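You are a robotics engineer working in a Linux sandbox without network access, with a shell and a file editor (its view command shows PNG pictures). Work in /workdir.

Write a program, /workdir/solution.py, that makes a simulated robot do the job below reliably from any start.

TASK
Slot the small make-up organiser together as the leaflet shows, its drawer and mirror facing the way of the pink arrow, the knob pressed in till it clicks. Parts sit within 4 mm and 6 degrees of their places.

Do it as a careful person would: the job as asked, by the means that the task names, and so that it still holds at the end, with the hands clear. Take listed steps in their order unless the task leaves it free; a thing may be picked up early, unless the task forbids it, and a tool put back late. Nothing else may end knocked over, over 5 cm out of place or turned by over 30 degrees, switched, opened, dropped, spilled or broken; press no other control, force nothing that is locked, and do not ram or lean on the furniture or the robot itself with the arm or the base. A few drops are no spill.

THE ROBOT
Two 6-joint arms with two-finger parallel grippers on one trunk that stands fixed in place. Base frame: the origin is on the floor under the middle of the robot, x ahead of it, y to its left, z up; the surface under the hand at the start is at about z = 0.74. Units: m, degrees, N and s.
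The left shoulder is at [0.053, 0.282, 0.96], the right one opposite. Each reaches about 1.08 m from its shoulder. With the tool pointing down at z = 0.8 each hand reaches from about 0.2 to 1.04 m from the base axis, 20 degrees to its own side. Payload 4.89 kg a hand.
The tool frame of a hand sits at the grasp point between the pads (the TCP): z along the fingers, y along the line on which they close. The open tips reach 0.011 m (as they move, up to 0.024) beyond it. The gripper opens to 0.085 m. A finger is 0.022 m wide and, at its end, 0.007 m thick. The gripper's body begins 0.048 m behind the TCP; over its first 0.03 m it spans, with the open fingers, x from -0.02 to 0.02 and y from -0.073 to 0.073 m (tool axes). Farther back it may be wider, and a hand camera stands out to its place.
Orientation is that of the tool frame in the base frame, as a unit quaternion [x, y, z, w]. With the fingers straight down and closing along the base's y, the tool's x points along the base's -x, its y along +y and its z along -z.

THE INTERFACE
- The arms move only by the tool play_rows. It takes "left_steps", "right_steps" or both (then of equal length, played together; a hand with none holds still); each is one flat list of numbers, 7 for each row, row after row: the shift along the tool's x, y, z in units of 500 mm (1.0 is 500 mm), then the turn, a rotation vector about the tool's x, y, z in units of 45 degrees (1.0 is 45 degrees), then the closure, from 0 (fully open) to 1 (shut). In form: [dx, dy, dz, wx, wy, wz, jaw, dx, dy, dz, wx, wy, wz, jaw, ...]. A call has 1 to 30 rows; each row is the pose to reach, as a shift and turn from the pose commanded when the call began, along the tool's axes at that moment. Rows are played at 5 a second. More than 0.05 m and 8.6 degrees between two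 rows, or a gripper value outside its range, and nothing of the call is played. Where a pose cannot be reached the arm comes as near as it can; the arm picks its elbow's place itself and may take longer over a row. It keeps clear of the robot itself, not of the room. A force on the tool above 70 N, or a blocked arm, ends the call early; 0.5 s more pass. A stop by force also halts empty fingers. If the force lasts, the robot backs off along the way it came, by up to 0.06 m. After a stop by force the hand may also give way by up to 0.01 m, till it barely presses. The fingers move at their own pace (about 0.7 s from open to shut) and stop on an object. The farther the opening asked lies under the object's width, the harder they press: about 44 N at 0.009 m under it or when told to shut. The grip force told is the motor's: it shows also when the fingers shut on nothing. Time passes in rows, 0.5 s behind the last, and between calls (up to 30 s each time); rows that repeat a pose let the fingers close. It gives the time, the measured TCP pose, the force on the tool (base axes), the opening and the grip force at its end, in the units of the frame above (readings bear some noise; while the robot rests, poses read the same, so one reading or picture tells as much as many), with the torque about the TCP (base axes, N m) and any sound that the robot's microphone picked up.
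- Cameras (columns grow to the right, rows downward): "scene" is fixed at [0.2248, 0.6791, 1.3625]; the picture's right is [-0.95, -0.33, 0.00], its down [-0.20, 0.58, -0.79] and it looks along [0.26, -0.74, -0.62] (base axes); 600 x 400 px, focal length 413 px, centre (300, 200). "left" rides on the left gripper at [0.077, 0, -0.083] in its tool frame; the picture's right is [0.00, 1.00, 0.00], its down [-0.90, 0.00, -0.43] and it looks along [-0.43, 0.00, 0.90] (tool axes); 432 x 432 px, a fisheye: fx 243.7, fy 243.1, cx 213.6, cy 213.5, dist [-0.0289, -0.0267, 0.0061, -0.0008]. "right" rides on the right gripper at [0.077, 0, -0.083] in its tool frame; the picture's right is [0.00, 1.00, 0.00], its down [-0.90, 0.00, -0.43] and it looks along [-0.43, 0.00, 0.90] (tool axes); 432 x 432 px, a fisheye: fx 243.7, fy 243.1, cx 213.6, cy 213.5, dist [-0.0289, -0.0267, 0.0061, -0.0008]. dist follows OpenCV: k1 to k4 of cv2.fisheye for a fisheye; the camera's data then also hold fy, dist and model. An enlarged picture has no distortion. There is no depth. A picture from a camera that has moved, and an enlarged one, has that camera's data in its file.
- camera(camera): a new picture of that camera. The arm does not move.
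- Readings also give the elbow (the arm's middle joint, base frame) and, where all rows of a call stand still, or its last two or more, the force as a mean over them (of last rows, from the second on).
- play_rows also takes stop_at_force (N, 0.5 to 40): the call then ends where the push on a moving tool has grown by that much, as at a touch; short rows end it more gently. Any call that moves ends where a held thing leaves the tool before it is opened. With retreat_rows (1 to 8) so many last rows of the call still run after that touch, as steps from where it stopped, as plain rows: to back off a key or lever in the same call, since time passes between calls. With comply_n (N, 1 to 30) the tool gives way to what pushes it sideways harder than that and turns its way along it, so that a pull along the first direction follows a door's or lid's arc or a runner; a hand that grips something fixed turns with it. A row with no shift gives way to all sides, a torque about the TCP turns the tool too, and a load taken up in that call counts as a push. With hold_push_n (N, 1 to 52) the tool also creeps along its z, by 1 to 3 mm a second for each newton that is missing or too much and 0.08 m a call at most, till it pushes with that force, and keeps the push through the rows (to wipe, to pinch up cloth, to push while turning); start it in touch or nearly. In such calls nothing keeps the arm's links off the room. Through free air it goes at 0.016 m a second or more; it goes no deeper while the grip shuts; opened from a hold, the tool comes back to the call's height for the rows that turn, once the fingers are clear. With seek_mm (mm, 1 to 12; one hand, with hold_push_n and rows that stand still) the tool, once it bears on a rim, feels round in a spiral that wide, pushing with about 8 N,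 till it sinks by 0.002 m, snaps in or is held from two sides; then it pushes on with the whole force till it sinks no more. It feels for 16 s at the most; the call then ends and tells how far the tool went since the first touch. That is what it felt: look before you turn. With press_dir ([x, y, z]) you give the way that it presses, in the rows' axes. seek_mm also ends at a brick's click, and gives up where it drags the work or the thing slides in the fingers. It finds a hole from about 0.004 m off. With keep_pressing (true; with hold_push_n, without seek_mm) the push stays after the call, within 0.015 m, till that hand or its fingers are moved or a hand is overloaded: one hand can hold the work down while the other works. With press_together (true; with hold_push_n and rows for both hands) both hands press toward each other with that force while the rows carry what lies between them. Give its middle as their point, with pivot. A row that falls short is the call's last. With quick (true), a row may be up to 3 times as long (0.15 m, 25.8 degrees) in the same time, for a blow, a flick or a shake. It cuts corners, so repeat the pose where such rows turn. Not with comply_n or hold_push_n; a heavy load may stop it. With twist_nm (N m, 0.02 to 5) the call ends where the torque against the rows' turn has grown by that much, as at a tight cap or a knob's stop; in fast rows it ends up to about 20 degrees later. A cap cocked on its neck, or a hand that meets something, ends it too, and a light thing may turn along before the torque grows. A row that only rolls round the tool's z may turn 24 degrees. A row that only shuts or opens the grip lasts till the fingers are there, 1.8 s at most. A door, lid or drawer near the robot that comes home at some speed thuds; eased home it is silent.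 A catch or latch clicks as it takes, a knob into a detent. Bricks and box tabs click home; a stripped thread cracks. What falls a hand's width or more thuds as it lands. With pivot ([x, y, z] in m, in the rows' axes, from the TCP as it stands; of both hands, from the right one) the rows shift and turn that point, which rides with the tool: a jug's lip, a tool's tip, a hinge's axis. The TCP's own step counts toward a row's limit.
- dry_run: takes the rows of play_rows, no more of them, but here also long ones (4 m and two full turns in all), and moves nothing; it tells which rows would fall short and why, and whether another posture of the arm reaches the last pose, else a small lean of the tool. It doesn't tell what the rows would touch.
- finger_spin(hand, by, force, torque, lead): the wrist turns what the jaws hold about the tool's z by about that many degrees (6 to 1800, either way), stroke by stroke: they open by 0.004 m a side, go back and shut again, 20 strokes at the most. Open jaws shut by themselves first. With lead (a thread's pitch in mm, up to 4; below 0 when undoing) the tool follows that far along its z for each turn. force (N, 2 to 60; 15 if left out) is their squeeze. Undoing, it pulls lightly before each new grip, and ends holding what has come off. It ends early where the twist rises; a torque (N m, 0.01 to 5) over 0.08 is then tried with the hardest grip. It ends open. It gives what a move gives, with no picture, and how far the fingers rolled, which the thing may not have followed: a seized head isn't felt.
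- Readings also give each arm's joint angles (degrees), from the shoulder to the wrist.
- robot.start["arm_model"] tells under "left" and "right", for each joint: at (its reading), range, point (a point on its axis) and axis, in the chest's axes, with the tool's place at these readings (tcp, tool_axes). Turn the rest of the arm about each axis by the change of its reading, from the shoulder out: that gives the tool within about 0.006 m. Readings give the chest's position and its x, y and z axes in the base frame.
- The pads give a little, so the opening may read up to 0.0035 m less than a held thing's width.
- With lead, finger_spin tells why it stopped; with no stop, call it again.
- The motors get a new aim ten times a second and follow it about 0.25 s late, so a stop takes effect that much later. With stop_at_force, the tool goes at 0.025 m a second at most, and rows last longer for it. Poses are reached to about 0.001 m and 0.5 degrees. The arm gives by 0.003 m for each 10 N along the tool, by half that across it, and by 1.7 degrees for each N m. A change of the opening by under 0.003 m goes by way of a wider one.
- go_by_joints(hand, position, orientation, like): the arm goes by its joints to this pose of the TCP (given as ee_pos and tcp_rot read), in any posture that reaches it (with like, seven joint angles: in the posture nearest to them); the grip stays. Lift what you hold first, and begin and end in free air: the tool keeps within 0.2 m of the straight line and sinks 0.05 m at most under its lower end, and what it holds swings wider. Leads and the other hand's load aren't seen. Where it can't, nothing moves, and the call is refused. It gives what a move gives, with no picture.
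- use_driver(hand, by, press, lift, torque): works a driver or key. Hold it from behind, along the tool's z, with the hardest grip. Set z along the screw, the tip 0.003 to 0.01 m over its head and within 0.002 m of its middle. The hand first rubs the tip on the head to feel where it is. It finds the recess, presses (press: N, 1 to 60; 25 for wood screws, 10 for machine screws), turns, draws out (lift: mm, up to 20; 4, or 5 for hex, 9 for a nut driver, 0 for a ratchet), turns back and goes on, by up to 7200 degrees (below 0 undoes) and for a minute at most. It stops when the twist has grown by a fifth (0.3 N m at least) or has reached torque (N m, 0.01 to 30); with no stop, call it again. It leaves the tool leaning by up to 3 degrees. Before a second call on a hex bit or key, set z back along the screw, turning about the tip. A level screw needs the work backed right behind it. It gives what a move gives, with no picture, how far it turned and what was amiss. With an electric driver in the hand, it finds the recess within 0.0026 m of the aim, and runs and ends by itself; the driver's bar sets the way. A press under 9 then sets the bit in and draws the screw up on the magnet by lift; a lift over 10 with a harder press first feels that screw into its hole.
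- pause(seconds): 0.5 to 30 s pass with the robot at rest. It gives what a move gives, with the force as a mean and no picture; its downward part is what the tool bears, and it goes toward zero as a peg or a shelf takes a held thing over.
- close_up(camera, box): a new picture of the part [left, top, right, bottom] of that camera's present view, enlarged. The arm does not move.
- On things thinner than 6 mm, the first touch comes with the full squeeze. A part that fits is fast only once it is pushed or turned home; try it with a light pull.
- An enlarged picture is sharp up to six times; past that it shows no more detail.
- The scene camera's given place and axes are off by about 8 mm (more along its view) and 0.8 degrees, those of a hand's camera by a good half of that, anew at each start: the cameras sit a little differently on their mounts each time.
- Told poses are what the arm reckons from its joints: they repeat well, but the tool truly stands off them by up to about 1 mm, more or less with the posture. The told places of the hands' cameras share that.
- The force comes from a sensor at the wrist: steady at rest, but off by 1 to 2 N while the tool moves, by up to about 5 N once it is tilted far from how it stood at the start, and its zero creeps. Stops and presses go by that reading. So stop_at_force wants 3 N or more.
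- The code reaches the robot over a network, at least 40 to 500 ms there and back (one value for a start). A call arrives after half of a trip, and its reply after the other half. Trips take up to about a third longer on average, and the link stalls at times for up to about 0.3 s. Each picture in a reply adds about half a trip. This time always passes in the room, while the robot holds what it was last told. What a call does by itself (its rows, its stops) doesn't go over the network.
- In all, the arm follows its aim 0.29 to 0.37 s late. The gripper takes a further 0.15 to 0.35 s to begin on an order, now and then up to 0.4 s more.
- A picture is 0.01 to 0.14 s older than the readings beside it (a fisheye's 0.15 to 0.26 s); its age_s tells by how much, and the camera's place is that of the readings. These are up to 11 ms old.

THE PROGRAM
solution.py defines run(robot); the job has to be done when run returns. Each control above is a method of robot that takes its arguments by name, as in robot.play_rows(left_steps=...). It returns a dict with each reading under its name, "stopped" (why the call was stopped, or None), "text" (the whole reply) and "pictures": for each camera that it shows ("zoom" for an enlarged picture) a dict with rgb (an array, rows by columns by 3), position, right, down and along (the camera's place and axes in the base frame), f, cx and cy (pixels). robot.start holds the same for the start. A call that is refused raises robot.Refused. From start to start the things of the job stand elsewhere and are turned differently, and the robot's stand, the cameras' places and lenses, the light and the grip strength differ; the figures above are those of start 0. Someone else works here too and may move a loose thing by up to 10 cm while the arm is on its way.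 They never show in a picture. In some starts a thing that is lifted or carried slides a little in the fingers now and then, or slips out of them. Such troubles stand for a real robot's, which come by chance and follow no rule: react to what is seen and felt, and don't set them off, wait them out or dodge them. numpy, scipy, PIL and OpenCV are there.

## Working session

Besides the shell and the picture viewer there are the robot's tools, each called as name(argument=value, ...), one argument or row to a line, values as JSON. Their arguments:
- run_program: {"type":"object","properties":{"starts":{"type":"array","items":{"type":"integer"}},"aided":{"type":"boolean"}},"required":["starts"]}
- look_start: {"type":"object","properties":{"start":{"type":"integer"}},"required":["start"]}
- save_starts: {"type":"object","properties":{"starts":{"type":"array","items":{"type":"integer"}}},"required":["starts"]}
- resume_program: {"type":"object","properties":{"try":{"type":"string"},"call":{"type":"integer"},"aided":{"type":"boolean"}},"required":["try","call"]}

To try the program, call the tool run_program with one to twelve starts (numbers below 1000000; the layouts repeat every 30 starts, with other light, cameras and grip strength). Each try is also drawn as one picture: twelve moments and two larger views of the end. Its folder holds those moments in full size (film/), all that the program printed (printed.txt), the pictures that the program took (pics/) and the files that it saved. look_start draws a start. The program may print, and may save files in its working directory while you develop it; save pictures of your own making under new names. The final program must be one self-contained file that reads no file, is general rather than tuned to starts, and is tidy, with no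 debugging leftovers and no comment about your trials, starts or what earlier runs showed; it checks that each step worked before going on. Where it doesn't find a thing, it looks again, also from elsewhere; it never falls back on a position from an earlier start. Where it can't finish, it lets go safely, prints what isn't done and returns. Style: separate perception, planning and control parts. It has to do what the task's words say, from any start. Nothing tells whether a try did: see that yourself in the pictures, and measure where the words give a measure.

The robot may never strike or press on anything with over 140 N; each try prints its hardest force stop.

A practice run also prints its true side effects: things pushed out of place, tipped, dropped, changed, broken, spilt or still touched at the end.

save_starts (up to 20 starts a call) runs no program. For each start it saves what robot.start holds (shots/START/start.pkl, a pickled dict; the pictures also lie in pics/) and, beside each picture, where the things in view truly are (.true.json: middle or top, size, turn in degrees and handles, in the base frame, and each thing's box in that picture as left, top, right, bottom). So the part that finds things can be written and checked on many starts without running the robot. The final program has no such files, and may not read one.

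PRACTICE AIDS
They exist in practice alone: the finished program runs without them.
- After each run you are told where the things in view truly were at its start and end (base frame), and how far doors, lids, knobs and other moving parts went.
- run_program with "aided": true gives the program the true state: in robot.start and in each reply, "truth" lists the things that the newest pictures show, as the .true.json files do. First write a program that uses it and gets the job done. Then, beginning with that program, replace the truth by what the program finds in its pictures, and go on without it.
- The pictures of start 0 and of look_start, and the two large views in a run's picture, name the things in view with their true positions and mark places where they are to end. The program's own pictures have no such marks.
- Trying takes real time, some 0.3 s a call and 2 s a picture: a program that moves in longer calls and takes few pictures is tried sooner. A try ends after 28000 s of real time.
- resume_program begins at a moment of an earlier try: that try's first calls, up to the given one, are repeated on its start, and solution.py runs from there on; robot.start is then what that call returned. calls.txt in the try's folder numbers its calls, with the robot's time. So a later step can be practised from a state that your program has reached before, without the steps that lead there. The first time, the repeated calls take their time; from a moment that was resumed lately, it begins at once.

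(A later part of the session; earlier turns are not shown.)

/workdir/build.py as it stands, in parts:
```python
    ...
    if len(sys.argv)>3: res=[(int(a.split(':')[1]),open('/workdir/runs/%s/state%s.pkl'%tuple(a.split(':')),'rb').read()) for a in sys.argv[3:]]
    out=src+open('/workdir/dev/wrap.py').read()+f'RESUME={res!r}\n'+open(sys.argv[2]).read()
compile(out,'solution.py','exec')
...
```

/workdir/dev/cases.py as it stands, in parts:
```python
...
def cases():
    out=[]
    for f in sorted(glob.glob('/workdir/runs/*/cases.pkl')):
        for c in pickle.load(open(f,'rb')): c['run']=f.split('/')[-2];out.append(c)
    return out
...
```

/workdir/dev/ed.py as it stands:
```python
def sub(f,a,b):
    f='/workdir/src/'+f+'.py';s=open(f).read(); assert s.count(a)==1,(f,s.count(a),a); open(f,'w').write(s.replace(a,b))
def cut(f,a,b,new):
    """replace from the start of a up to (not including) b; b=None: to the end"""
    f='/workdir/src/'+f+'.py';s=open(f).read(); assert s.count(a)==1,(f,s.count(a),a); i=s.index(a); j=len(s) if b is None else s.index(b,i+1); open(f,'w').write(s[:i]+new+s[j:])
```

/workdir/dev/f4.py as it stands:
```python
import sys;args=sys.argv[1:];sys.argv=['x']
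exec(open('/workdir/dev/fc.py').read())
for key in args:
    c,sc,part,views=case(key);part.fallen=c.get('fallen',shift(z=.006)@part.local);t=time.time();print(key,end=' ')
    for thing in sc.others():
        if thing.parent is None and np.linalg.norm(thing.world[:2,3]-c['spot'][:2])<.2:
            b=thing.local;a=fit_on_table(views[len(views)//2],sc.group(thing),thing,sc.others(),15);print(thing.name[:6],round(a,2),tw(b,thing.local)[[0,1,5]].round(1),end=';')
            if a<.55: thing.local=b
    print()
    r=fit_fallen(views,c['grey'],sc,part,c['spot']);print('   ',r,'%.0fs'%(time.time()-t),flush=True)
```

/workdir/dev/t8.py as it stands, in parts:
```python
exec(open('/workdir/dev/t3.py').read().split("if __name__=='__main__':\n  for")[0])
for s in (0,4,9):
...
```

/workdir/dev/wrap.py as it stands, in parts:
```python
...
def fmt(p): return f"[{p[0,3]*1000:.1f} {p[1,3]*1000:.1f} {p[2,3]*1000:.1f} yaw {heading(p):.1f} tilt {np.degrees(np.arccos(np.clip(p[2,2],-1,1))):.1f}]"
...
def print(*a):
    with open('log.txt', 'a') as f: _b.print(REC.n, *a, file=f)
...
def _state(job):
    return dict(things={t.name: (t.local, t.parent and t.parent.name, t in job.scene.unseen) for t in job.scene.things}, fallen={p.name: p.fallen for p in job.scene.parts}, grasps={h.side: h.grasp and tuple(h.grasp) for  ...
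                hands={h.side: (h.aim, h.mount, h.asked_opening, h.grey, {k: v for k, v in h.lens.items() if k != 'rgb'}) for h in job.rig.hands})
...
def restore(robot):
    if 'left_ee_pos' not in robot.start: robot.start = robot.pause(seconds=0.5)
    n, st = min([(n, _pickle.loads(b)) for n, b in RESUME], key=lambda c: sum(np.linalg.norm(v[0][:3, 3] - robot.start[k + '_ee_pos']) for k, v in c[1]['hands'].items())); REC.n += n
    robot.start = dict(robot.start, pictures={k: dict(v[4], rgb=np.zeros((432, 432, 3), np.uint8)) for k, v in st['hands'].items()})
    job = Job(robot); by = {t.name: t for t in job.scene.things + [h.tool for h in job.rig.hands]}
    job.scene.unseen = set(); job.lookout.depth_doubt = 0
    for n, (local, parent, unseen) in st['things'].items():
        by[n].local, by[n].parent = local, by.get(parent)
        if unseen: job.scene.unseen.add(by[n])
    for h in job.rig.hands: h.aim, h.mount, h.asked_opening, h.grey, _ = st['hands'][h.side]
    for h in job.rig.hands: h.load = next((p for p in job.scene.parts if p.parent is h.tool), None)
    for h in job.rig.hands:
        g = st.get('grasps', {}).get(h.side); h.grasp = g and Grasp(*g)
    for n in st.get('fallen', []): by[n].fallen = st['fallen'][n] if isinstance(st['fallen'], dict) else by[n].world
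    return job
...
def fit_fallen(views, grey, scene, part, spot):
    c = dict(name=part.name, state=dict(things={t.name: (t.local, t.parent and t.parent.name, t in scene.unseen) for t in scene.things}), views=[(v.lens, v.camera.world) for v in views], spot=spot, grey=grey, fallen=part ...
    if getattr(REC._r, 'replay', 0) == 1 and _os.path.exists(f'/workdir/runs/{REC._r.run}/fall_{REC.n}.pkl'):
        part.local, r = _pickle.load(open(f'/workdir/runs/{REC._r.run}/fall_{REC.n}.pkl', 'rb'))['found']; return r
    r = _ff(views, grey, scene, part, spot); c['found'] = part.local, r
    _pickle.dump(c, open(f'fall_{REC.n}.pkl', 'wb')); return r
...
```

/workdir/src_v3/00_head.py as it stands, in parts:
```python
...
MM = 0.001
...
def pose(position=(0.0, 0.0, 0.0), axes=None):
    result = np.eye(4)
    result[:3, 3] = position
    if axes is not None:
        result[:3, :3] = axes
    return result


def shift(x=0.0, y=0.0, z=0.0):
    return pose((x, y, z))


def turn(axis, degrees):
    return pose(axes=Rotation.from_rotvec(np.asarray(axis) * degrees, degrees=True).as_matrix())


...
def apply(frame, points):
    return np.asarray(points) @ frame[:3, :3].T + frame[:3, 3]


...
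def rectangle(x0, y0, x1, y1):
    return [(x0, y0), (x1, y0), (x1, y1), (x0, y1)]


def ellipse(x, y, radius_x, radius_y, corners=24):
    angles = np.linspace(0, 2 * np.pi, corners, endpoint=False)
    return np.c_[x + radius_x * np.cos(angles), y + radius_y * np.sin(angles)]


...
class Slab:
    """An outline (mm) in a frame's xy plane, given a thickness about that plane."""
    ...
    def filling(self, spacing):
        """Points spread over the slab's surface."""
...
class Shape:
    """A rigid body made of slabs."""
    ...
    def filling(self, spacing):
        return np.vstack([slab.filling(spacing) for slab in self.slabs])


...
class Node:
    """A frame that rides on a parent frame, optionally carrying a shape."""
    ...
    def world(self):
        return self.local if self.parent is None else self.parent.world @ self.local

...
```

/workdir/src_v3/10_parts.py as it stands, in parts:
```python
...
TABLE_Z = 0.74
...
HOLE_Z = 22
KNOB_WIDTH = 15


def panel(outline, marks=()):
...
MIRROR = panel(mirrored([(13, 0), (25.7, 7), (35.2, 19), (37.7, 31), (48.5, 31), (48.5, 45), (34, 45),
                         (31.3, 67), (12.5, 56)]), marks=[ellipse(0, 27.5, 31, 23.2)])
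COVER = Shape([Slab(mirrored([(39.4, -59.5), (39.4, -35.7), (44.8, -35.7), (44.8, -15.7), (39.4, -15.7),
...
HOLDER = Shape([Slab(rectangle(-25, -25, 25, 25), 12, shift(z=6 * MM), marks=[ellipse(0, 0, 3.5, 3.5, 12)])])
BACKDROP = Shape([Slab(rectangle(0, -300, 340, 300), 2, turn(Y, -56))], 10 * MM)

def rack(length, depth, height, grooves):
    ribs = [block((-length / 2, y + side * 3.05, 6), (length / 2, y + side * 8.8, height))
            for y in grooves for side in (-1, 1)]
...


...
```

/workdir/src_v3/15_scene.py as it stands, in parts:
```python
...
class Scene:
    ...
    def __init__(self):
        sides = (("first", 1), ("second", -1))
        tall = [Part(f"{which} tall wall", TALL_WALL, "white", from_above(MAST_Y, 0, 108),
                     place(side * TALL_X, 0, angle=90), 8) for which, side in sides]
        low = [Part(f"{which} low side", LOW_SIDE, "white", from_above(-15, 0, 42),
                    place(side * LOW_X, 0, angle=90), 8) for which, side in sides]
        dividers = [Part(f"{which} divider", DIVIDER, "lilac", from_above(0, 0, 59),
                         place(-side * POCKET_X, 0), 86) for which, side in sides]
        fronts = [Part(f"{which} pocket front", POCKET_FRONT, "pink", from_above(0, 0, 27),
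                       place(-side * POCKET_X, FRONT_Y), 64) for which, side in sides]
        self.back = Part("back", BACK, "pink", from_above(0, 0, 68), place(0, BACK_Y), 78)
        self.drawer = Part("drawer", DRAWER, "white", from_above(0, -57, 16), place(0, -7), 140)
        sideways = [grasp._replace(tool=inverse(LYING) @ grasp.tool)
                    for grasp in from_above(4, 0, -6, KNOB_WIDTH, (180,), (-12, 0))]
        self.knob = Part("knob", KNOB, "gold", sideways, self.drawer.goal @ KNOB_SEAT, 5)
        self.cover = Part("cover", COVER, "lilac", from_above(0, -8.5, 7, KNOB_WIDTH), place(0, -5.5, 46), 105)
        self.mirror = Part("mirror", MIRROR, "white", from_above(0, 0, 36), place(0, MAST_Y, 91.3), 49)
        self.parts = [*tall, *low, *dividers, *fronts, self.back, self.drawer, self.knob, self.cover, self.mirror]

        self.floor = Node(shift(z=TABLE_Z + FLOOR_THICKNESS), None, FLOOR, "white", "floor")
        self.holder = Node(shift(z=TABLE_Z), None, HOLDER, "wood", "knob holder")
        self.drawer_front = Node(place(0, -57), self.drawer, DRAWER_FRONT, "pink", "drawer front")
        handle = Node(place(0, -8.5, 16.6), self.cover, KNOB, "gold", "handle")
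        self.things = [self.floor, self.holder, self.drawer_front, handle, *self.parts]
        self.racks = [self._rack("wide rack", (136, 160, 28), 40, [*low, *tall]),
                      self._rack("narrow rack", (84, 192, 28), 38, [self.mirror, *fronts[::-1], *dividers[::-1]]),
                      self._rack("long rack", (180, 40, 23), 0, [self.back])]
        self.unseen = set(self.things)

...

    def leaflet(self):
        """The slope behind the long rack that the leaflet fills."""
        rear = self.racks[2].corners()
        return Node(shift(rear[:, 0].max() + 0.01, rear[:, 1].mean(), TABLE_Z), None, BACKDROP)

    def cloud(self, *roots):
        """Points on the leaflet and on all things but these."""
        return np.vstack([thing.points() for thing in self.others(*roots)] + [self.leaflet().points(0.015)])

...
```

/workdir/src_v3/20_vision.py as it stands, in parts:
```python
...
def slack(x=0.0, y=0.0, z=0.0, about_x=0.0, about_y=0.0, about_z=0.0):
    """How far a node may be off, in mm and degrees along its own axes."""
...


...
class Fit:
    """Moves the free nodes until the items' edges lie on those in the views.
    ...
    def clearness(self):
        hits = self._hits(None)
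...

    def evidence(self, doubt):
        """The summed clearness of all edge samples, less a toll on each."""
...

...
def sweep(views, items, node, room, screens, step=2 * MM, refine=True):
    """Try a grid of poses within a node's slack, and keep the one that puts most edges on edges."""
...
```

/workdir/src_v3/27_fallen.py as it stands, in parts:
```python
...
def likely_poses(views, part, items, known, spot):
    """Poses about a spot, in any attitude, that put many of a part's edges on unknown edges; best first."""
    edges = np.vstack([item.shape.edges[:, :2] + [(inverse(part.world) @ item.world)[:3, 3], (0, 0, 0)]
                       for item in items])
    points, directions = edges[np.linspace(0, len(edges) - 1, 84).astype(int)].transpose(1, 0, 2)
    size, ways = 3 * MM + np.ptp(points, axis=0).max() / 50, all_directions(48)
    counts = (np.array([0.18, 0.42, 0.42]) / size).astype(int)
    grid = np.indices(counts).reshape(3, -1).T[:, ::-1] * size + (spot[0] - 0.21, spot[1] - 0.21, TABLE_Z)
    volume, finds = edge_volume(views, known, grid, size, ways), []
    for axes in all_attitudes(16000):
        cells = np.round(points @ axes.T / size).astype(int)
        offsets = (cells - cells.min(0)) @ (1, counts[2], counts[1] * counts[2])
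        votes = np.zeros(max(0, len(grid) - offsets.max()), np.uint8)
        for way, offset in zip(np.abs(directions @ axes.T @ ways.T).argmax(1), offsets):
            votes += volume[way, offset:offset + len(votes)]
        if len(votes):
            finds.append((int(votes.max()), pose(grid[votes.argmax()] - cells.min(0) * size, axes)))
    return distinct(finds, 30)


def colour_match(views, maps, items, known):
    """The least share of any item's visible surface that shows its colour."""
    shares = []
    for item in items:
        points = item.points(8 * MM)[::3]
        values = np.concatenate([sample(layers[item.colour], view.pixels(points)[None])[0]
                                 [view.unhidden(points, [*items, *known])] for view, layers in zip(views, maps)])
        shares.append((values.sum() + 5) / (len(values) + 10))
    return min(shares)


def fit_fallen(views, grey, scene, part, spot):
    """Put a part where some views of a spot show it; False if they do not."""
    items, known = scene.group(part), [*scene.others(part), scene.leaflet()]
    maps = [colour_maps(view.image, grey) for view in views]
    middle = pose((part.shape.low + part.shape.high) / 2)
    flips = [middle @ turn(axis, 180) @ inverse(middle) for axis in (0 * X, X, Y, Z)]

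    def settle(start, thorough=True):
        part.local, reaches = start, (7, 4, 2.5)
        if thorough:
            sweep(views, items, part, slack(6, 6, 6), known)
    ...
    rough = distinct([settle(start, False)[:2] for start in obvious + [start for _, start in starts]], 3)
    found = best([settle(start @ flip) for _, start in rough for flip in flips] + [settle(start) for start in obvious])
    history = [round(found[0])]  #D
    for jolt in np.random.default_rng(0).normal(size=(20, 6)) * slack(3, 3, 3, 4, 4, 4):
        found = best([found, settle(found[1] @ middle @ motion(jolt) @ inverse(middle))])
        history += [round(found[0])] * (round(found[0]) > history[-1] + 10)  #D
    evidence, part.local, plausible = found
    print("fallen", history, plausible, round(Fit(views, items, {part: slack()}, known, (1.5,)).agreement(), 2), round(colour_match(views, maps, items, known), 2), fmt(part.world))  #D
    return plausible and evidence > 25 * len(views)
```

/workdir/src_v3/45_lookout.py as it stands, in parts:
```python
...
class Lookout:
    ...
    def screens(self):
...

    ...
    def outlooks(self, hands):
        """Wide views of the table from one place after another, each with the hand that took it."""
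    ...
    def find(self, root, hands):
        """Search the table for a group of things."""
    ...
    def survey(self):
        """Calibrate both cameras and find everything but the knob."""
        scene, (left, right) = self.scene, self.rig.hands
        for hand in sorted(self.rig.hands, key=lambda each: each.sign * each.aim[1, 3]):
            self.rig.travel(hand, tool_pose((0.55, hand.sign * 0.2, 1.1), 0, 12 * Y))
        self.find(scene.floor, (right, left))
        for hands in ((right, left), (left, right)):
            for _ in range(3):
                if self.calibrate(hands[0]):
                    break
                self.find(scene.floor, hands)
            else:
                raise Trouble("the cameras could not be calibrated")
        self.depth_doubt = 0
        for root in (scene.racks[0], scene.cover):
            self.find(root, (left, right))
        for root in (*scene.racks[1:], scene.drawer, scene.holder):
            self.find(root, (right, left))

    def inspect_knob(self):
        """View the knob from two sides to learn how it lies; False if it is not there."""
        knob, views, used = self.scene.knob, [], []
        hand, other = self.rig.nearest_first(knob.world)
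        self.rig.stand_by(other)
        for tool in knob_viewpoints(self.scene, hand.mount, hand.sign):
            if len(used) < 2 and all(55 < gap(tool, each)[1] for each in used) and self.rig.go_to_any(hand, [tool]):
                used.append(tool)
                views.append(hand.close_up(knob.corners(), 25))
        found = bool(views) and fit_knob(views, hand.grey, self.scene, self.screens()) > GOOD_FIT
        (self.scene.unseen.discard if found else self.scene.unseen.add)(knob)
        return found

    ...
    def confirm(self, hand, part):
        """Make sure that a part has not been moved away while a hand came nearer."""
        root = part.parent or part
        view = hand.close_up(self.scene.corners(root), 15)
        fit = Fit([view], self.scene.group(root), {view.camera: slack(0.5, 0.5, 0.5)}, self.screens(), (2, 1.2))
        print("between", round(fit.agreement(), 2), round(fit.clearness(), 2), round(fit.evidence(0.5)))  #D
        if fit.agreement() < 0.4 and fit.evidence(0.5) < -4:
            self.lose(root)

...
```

```bash
cd /workdir && export OMP_NUM_THREADS=1; python3 - <<'EOF'
exec(open('dev/ed.py').read())
# leaflet
sub('10_parts','BACKDROP = Shape([Slab(rectangle(0, -300, 340, 300), 2, turn(Y, -56))], 10 * MM)','LEAFLET = Shape([Slab(rectangle(0, -210, 327, 210), 2, turn(Y, -54))], 10 * MM)')
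cut('15_scene','    def leaflet(self):','    def cloud','')
sub('15_scene','self.leaflet().points(0.015)','self.leaflet.points(0.008)')
sub('15_scene','''        self.drawer_front = Node(''','''        self.leaflet = Node(shift(z=TABLE_Z), None, LEAFLET)
        self.drawer_front = Node(''')
sub('15_scene','''        self.parts = [*tall, *low, *dividers,''','''        self.walls = [*tall, *low]
        self.parts = [*self.walls, *dividers,''')
sub('27_fallen','scene.leaflet()','scene.leaflet')
sub('45_lookout','''            self.find(root, (right, left))

''','''            self.find(root, (right, left))
        self.find_leaflet()

    def find_leaflet(self):
        """Find the leaflet's stand behind the long rack. If its outline is unclear, reckon with it close behind."""
        leaflet, rack_place = self.scene.leaflet, pose(self.scene.racks[2].world[:3, 3])
        views = [view for _, view in itertools.islice(self.outlooks(self.rig.hands), 2)]
        leaflet.local = shift(0.1) @ rack_place
        sweep(views, [leaflet], leaflet, slack(70, 130, about_z=12), self.screens(), 6 * MM)
        if Fit(views, [leaflet], {leaflet: slack(3, 3, about_z=1)}, self.screens(), (4, 3)).clearness() < 0.35:
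            leaflet.local = shift(0.045) @ rack_place
        print("leaflet", fmt(leaflet.world))  #D

''')
sub('45_lookout','fit.evidence(0.5) < -4:','fit.evidence(0.4) < -2:')
sub('45_lookout','round(fit.evidence(0.5))','round(fit.evidence(0.4))')
# fallen
sub('27_fallen','[0.18, 0.42, 0.42]','[0.21, 0.42, 0.42]')
sub('27_fallen','''        points = item.points(8 * MM)[::3]
''','''        points = item.shape.filling(8 * MM)[::3]
        if item.shape is MIRROR:
            points = points[np.linalg.norm((points[:, ::2] / MM - GLASS[:2]) / GLASS[2:], axis=1) > 1]
        points = apply(item.world, points)
''')
sub('27_fallen',"""visible surface that shows its colour.""","""visible surface, other than glass, that shows its colour.""")
sub('27_fallen','evidence > 25 * len(views)','evidence > 20 * len(views)')
sub('10_parts','marks=[ellipse(0, 27.5, 31, 23.2)])','marks=[ellipse(*GLASS)])')
sub('10_parts','KNOB_WIDTH = 15\n','KNOB_WIDTH = 15\nGLASS = 0, 27.5, 31, 23.2\n')
EOF
grep -rn "leaflet" dev/*.py | cut -c1-140; cat dev/cases.py | head -20
```

```text
dev/h1.py:4:    c,sc,part,views=case(key);items,known=sc.group(part),[*sc.others(part),sc.leaflet()]
exec(open('/workdir/dev/lib.py').read())
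def cases():
    out=[]
    for f in sorted(glob.glob('/workdir/runs/*/cases.pkl')):
        for c in pickle.load(open(f,'rb')): c['run']=f.split('/')[-2];out.append(c)
    return out
def scene_of(state):
    sc=Scene();by={t.name:t for t in sc.things};sc.unseen=set()
    for n,(local,parent,unseen) in state['things'].items():
        by[n].local,by[n].parent=local,by.get(parent)
        if unseen: sc.unseen.add(by[n])
    return sc,by
def bright(rgb): return np.clip(rgb[...,::-1]*(220/max(60,np.percentile(rgb,98))),0,255).astype(np.uint8).copy()
if __name__=='__main__' and sys.argv[0].endswith('cases.py'):
    ims=[]
    for k,c in enumerate(cases()):
        im=bright(c['views'][len(c['views'])//2][0]['rgb']);cv2.putText(im,f"{k} {c['run'][4:]} {c['name']} n={len(c['views'])}",(4,16),0,.55,(0,255,255));ims.append(cv2.resize(im,(360,360),interpolation=cv2.INTER_AREA))
    mont(ims,5)
```

```bash
cd /workdir && export OMP_NUM_THREADS=1; grep -c find_leaflet src/45_lookout.py; python3 - <<'EOF'
exec(open('dev/ed.py').read())
s=open('dev/cases.py').read()
s=s.replace("    return sc,by\n","    sc.leaflet.local=state.get('leaflet',shift(.11)@pose(sc.racks[2].world[:3,3]))\n    return sc,by\n");open('dev/cases.py','w').write(s)
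s=open('dev/t3.py').read()
s=s.replace("    return sc\n","    sc.leaflet.local=shift(.06)@pose(sc.racks[2].world[:3,3])\n    return sc\n");open('dev/t3.py','w').write(s)
s=open('dev/wrap.py').read()
s=s.replace("return dict(things=","return dict(leaflet=job.scene.leaflet.local, things=").replace("state=dict(things=","state=dict(leaflet=scene.leaflet.local, things=")
s=s.replace("    for h in job.rig.hands: h.aim,","    job.scene.leaflet.local = st.get('leaflet', shift(.08) @ pose(job.scene.racks[2].world[:3, 3]))\n    for h in job.rig.hands: h.aim,")
open('dev/wrap.py','w').write(s)
EOF
(timeout 560 python3 dev/f4.py 022_start23:529 022_start23:613 022_start23:581 > /tmp/a.txt 2>&1 &); timeout 560 python3 dev/f4.py 022_start14:210 022_start14:277 022_start14:242; sleep 20; cat /tmp/a.txt
```

```text
2
022_start14:210 wide r 0.82 [ 0.  0. -0.];
fallen [323, 341, 378, 401] False 0.45 0.53 [566.8 149.9 742.6 yaw -149.1 tilt 90.2]
    False 49s
022_start14:277 floor 0.77 [-0.  0. -0.];long r 0.84 [-0. -0.  0.];
fallen [842] True 0.83 0.56 [566.1 149.7 743.9 yaw -149.9 tilt 90.2]
    True 52s
022_start14:242 wide r 0.83 [-0.  0.  0.];
fallen [22, 39] False 0.38 0.43 [535.3 576.5 746.9 yaw 0.8 tilt 62.3]
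    False 44s
022_start23:529 floor 0.57 [-0. -0. -0.];knob h 0.83 [-0.  0.  0.];narrow 0.74 [0. 0. 0.];long r 0.74 [ 0. -0.  0.];
fallen [53, 65, 80] False 0.55 0.07 [620.7 -77.1 733.0 yaw 88.4 tilt 25.0]
    False 56s
022_start23:613 floor 0.59 [0. 0. 0.];knob h 0.88 [-0.  0.  0.];narrow 0.74 [-0. -0. -0.];long r 0.73 [ 0. -0.  0.];
fallen [41, 72] False 0.51 0.07 [585.8 -97.8 807.1 yaw 91.6 tilt 153.5]
    False 57s
```

```bash
cd /workdir && wc -l src/*.py && ls dev runs | head -150
```

```text
   290 src/00_head.py
   105 src/10_parts.py
   102 src/15_scene.py
   293 src/20_vision.py
   113 src/25_search.py
    63 src/26_knob.py
    99 src/27_fallen.py
    17 src/28_calibrate.py
   231 src/30_plan.py
    84 src/32_regrasp.py
   197 src/40_control.py
   249 src/45_lookout.py
   315 src/50_job.py
    12 src/60_run.py
  2170 total
dev:
base0.py
c1.py
c2.py
c3.py
cases.py
cov.py
cov.sh
downs.py
drops.pkl
drops.py
dump.py
e1.py
e2.py
e3.py
e4.py
e5.py
e6.py
e7.py
e8.py
ed.py
ev.sh
f1.py
f1.sh
f2.py
f3.py
f4.py
fallen_gt.pkl
fc.py
g1.py
g2.py
g3.py
geo.py
grab.py
h1.py
j6.py
k1.py
k2.py
lay.py
lf.py
lf2.py
lib.py
mont.py
replay.py
s0.py
s1.py
sim.py
t1.py
t2.py
t3.py
t4.py
t5.py
t6.py
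t7.py
t8.py
top.py
v1.py
v2.py
v3.py
v4.py
wrap.py
xc.py

runs:
002_start1
004_start0
005_start0
006_start0
007_start13
007_start15
007_start22
007_start26
007_start27
007_start4
007_start7
007_start9
008_start0
009_start0
009_start13
009_start22
009_start26
010_start0
010_start13
011_start13
011_start15
011_start22
011_start9
012_start0
012_start20
012_start27
012_start9
013_start0
013_start13
013_start15
013_start9
014_start0
015_start1
015_start13
015_start2
015_start4
016_start10
016_start11
016_start12
016_start3
016_start5
016_start6
016_start7
016_start8
017_start3
017_start5
017_start6
017_start7
018_start1
018_start10
018_start12
018_start13
018_start20
018_start27
018_start8
018_start9
019_start1
019_start10
019_start13
019_start8
020_start9
021_start10
022_start14
022_start16
022_start17
022_start18
022_start19
022_start21
022_start23
022_start24
knobs_012.pkl
```

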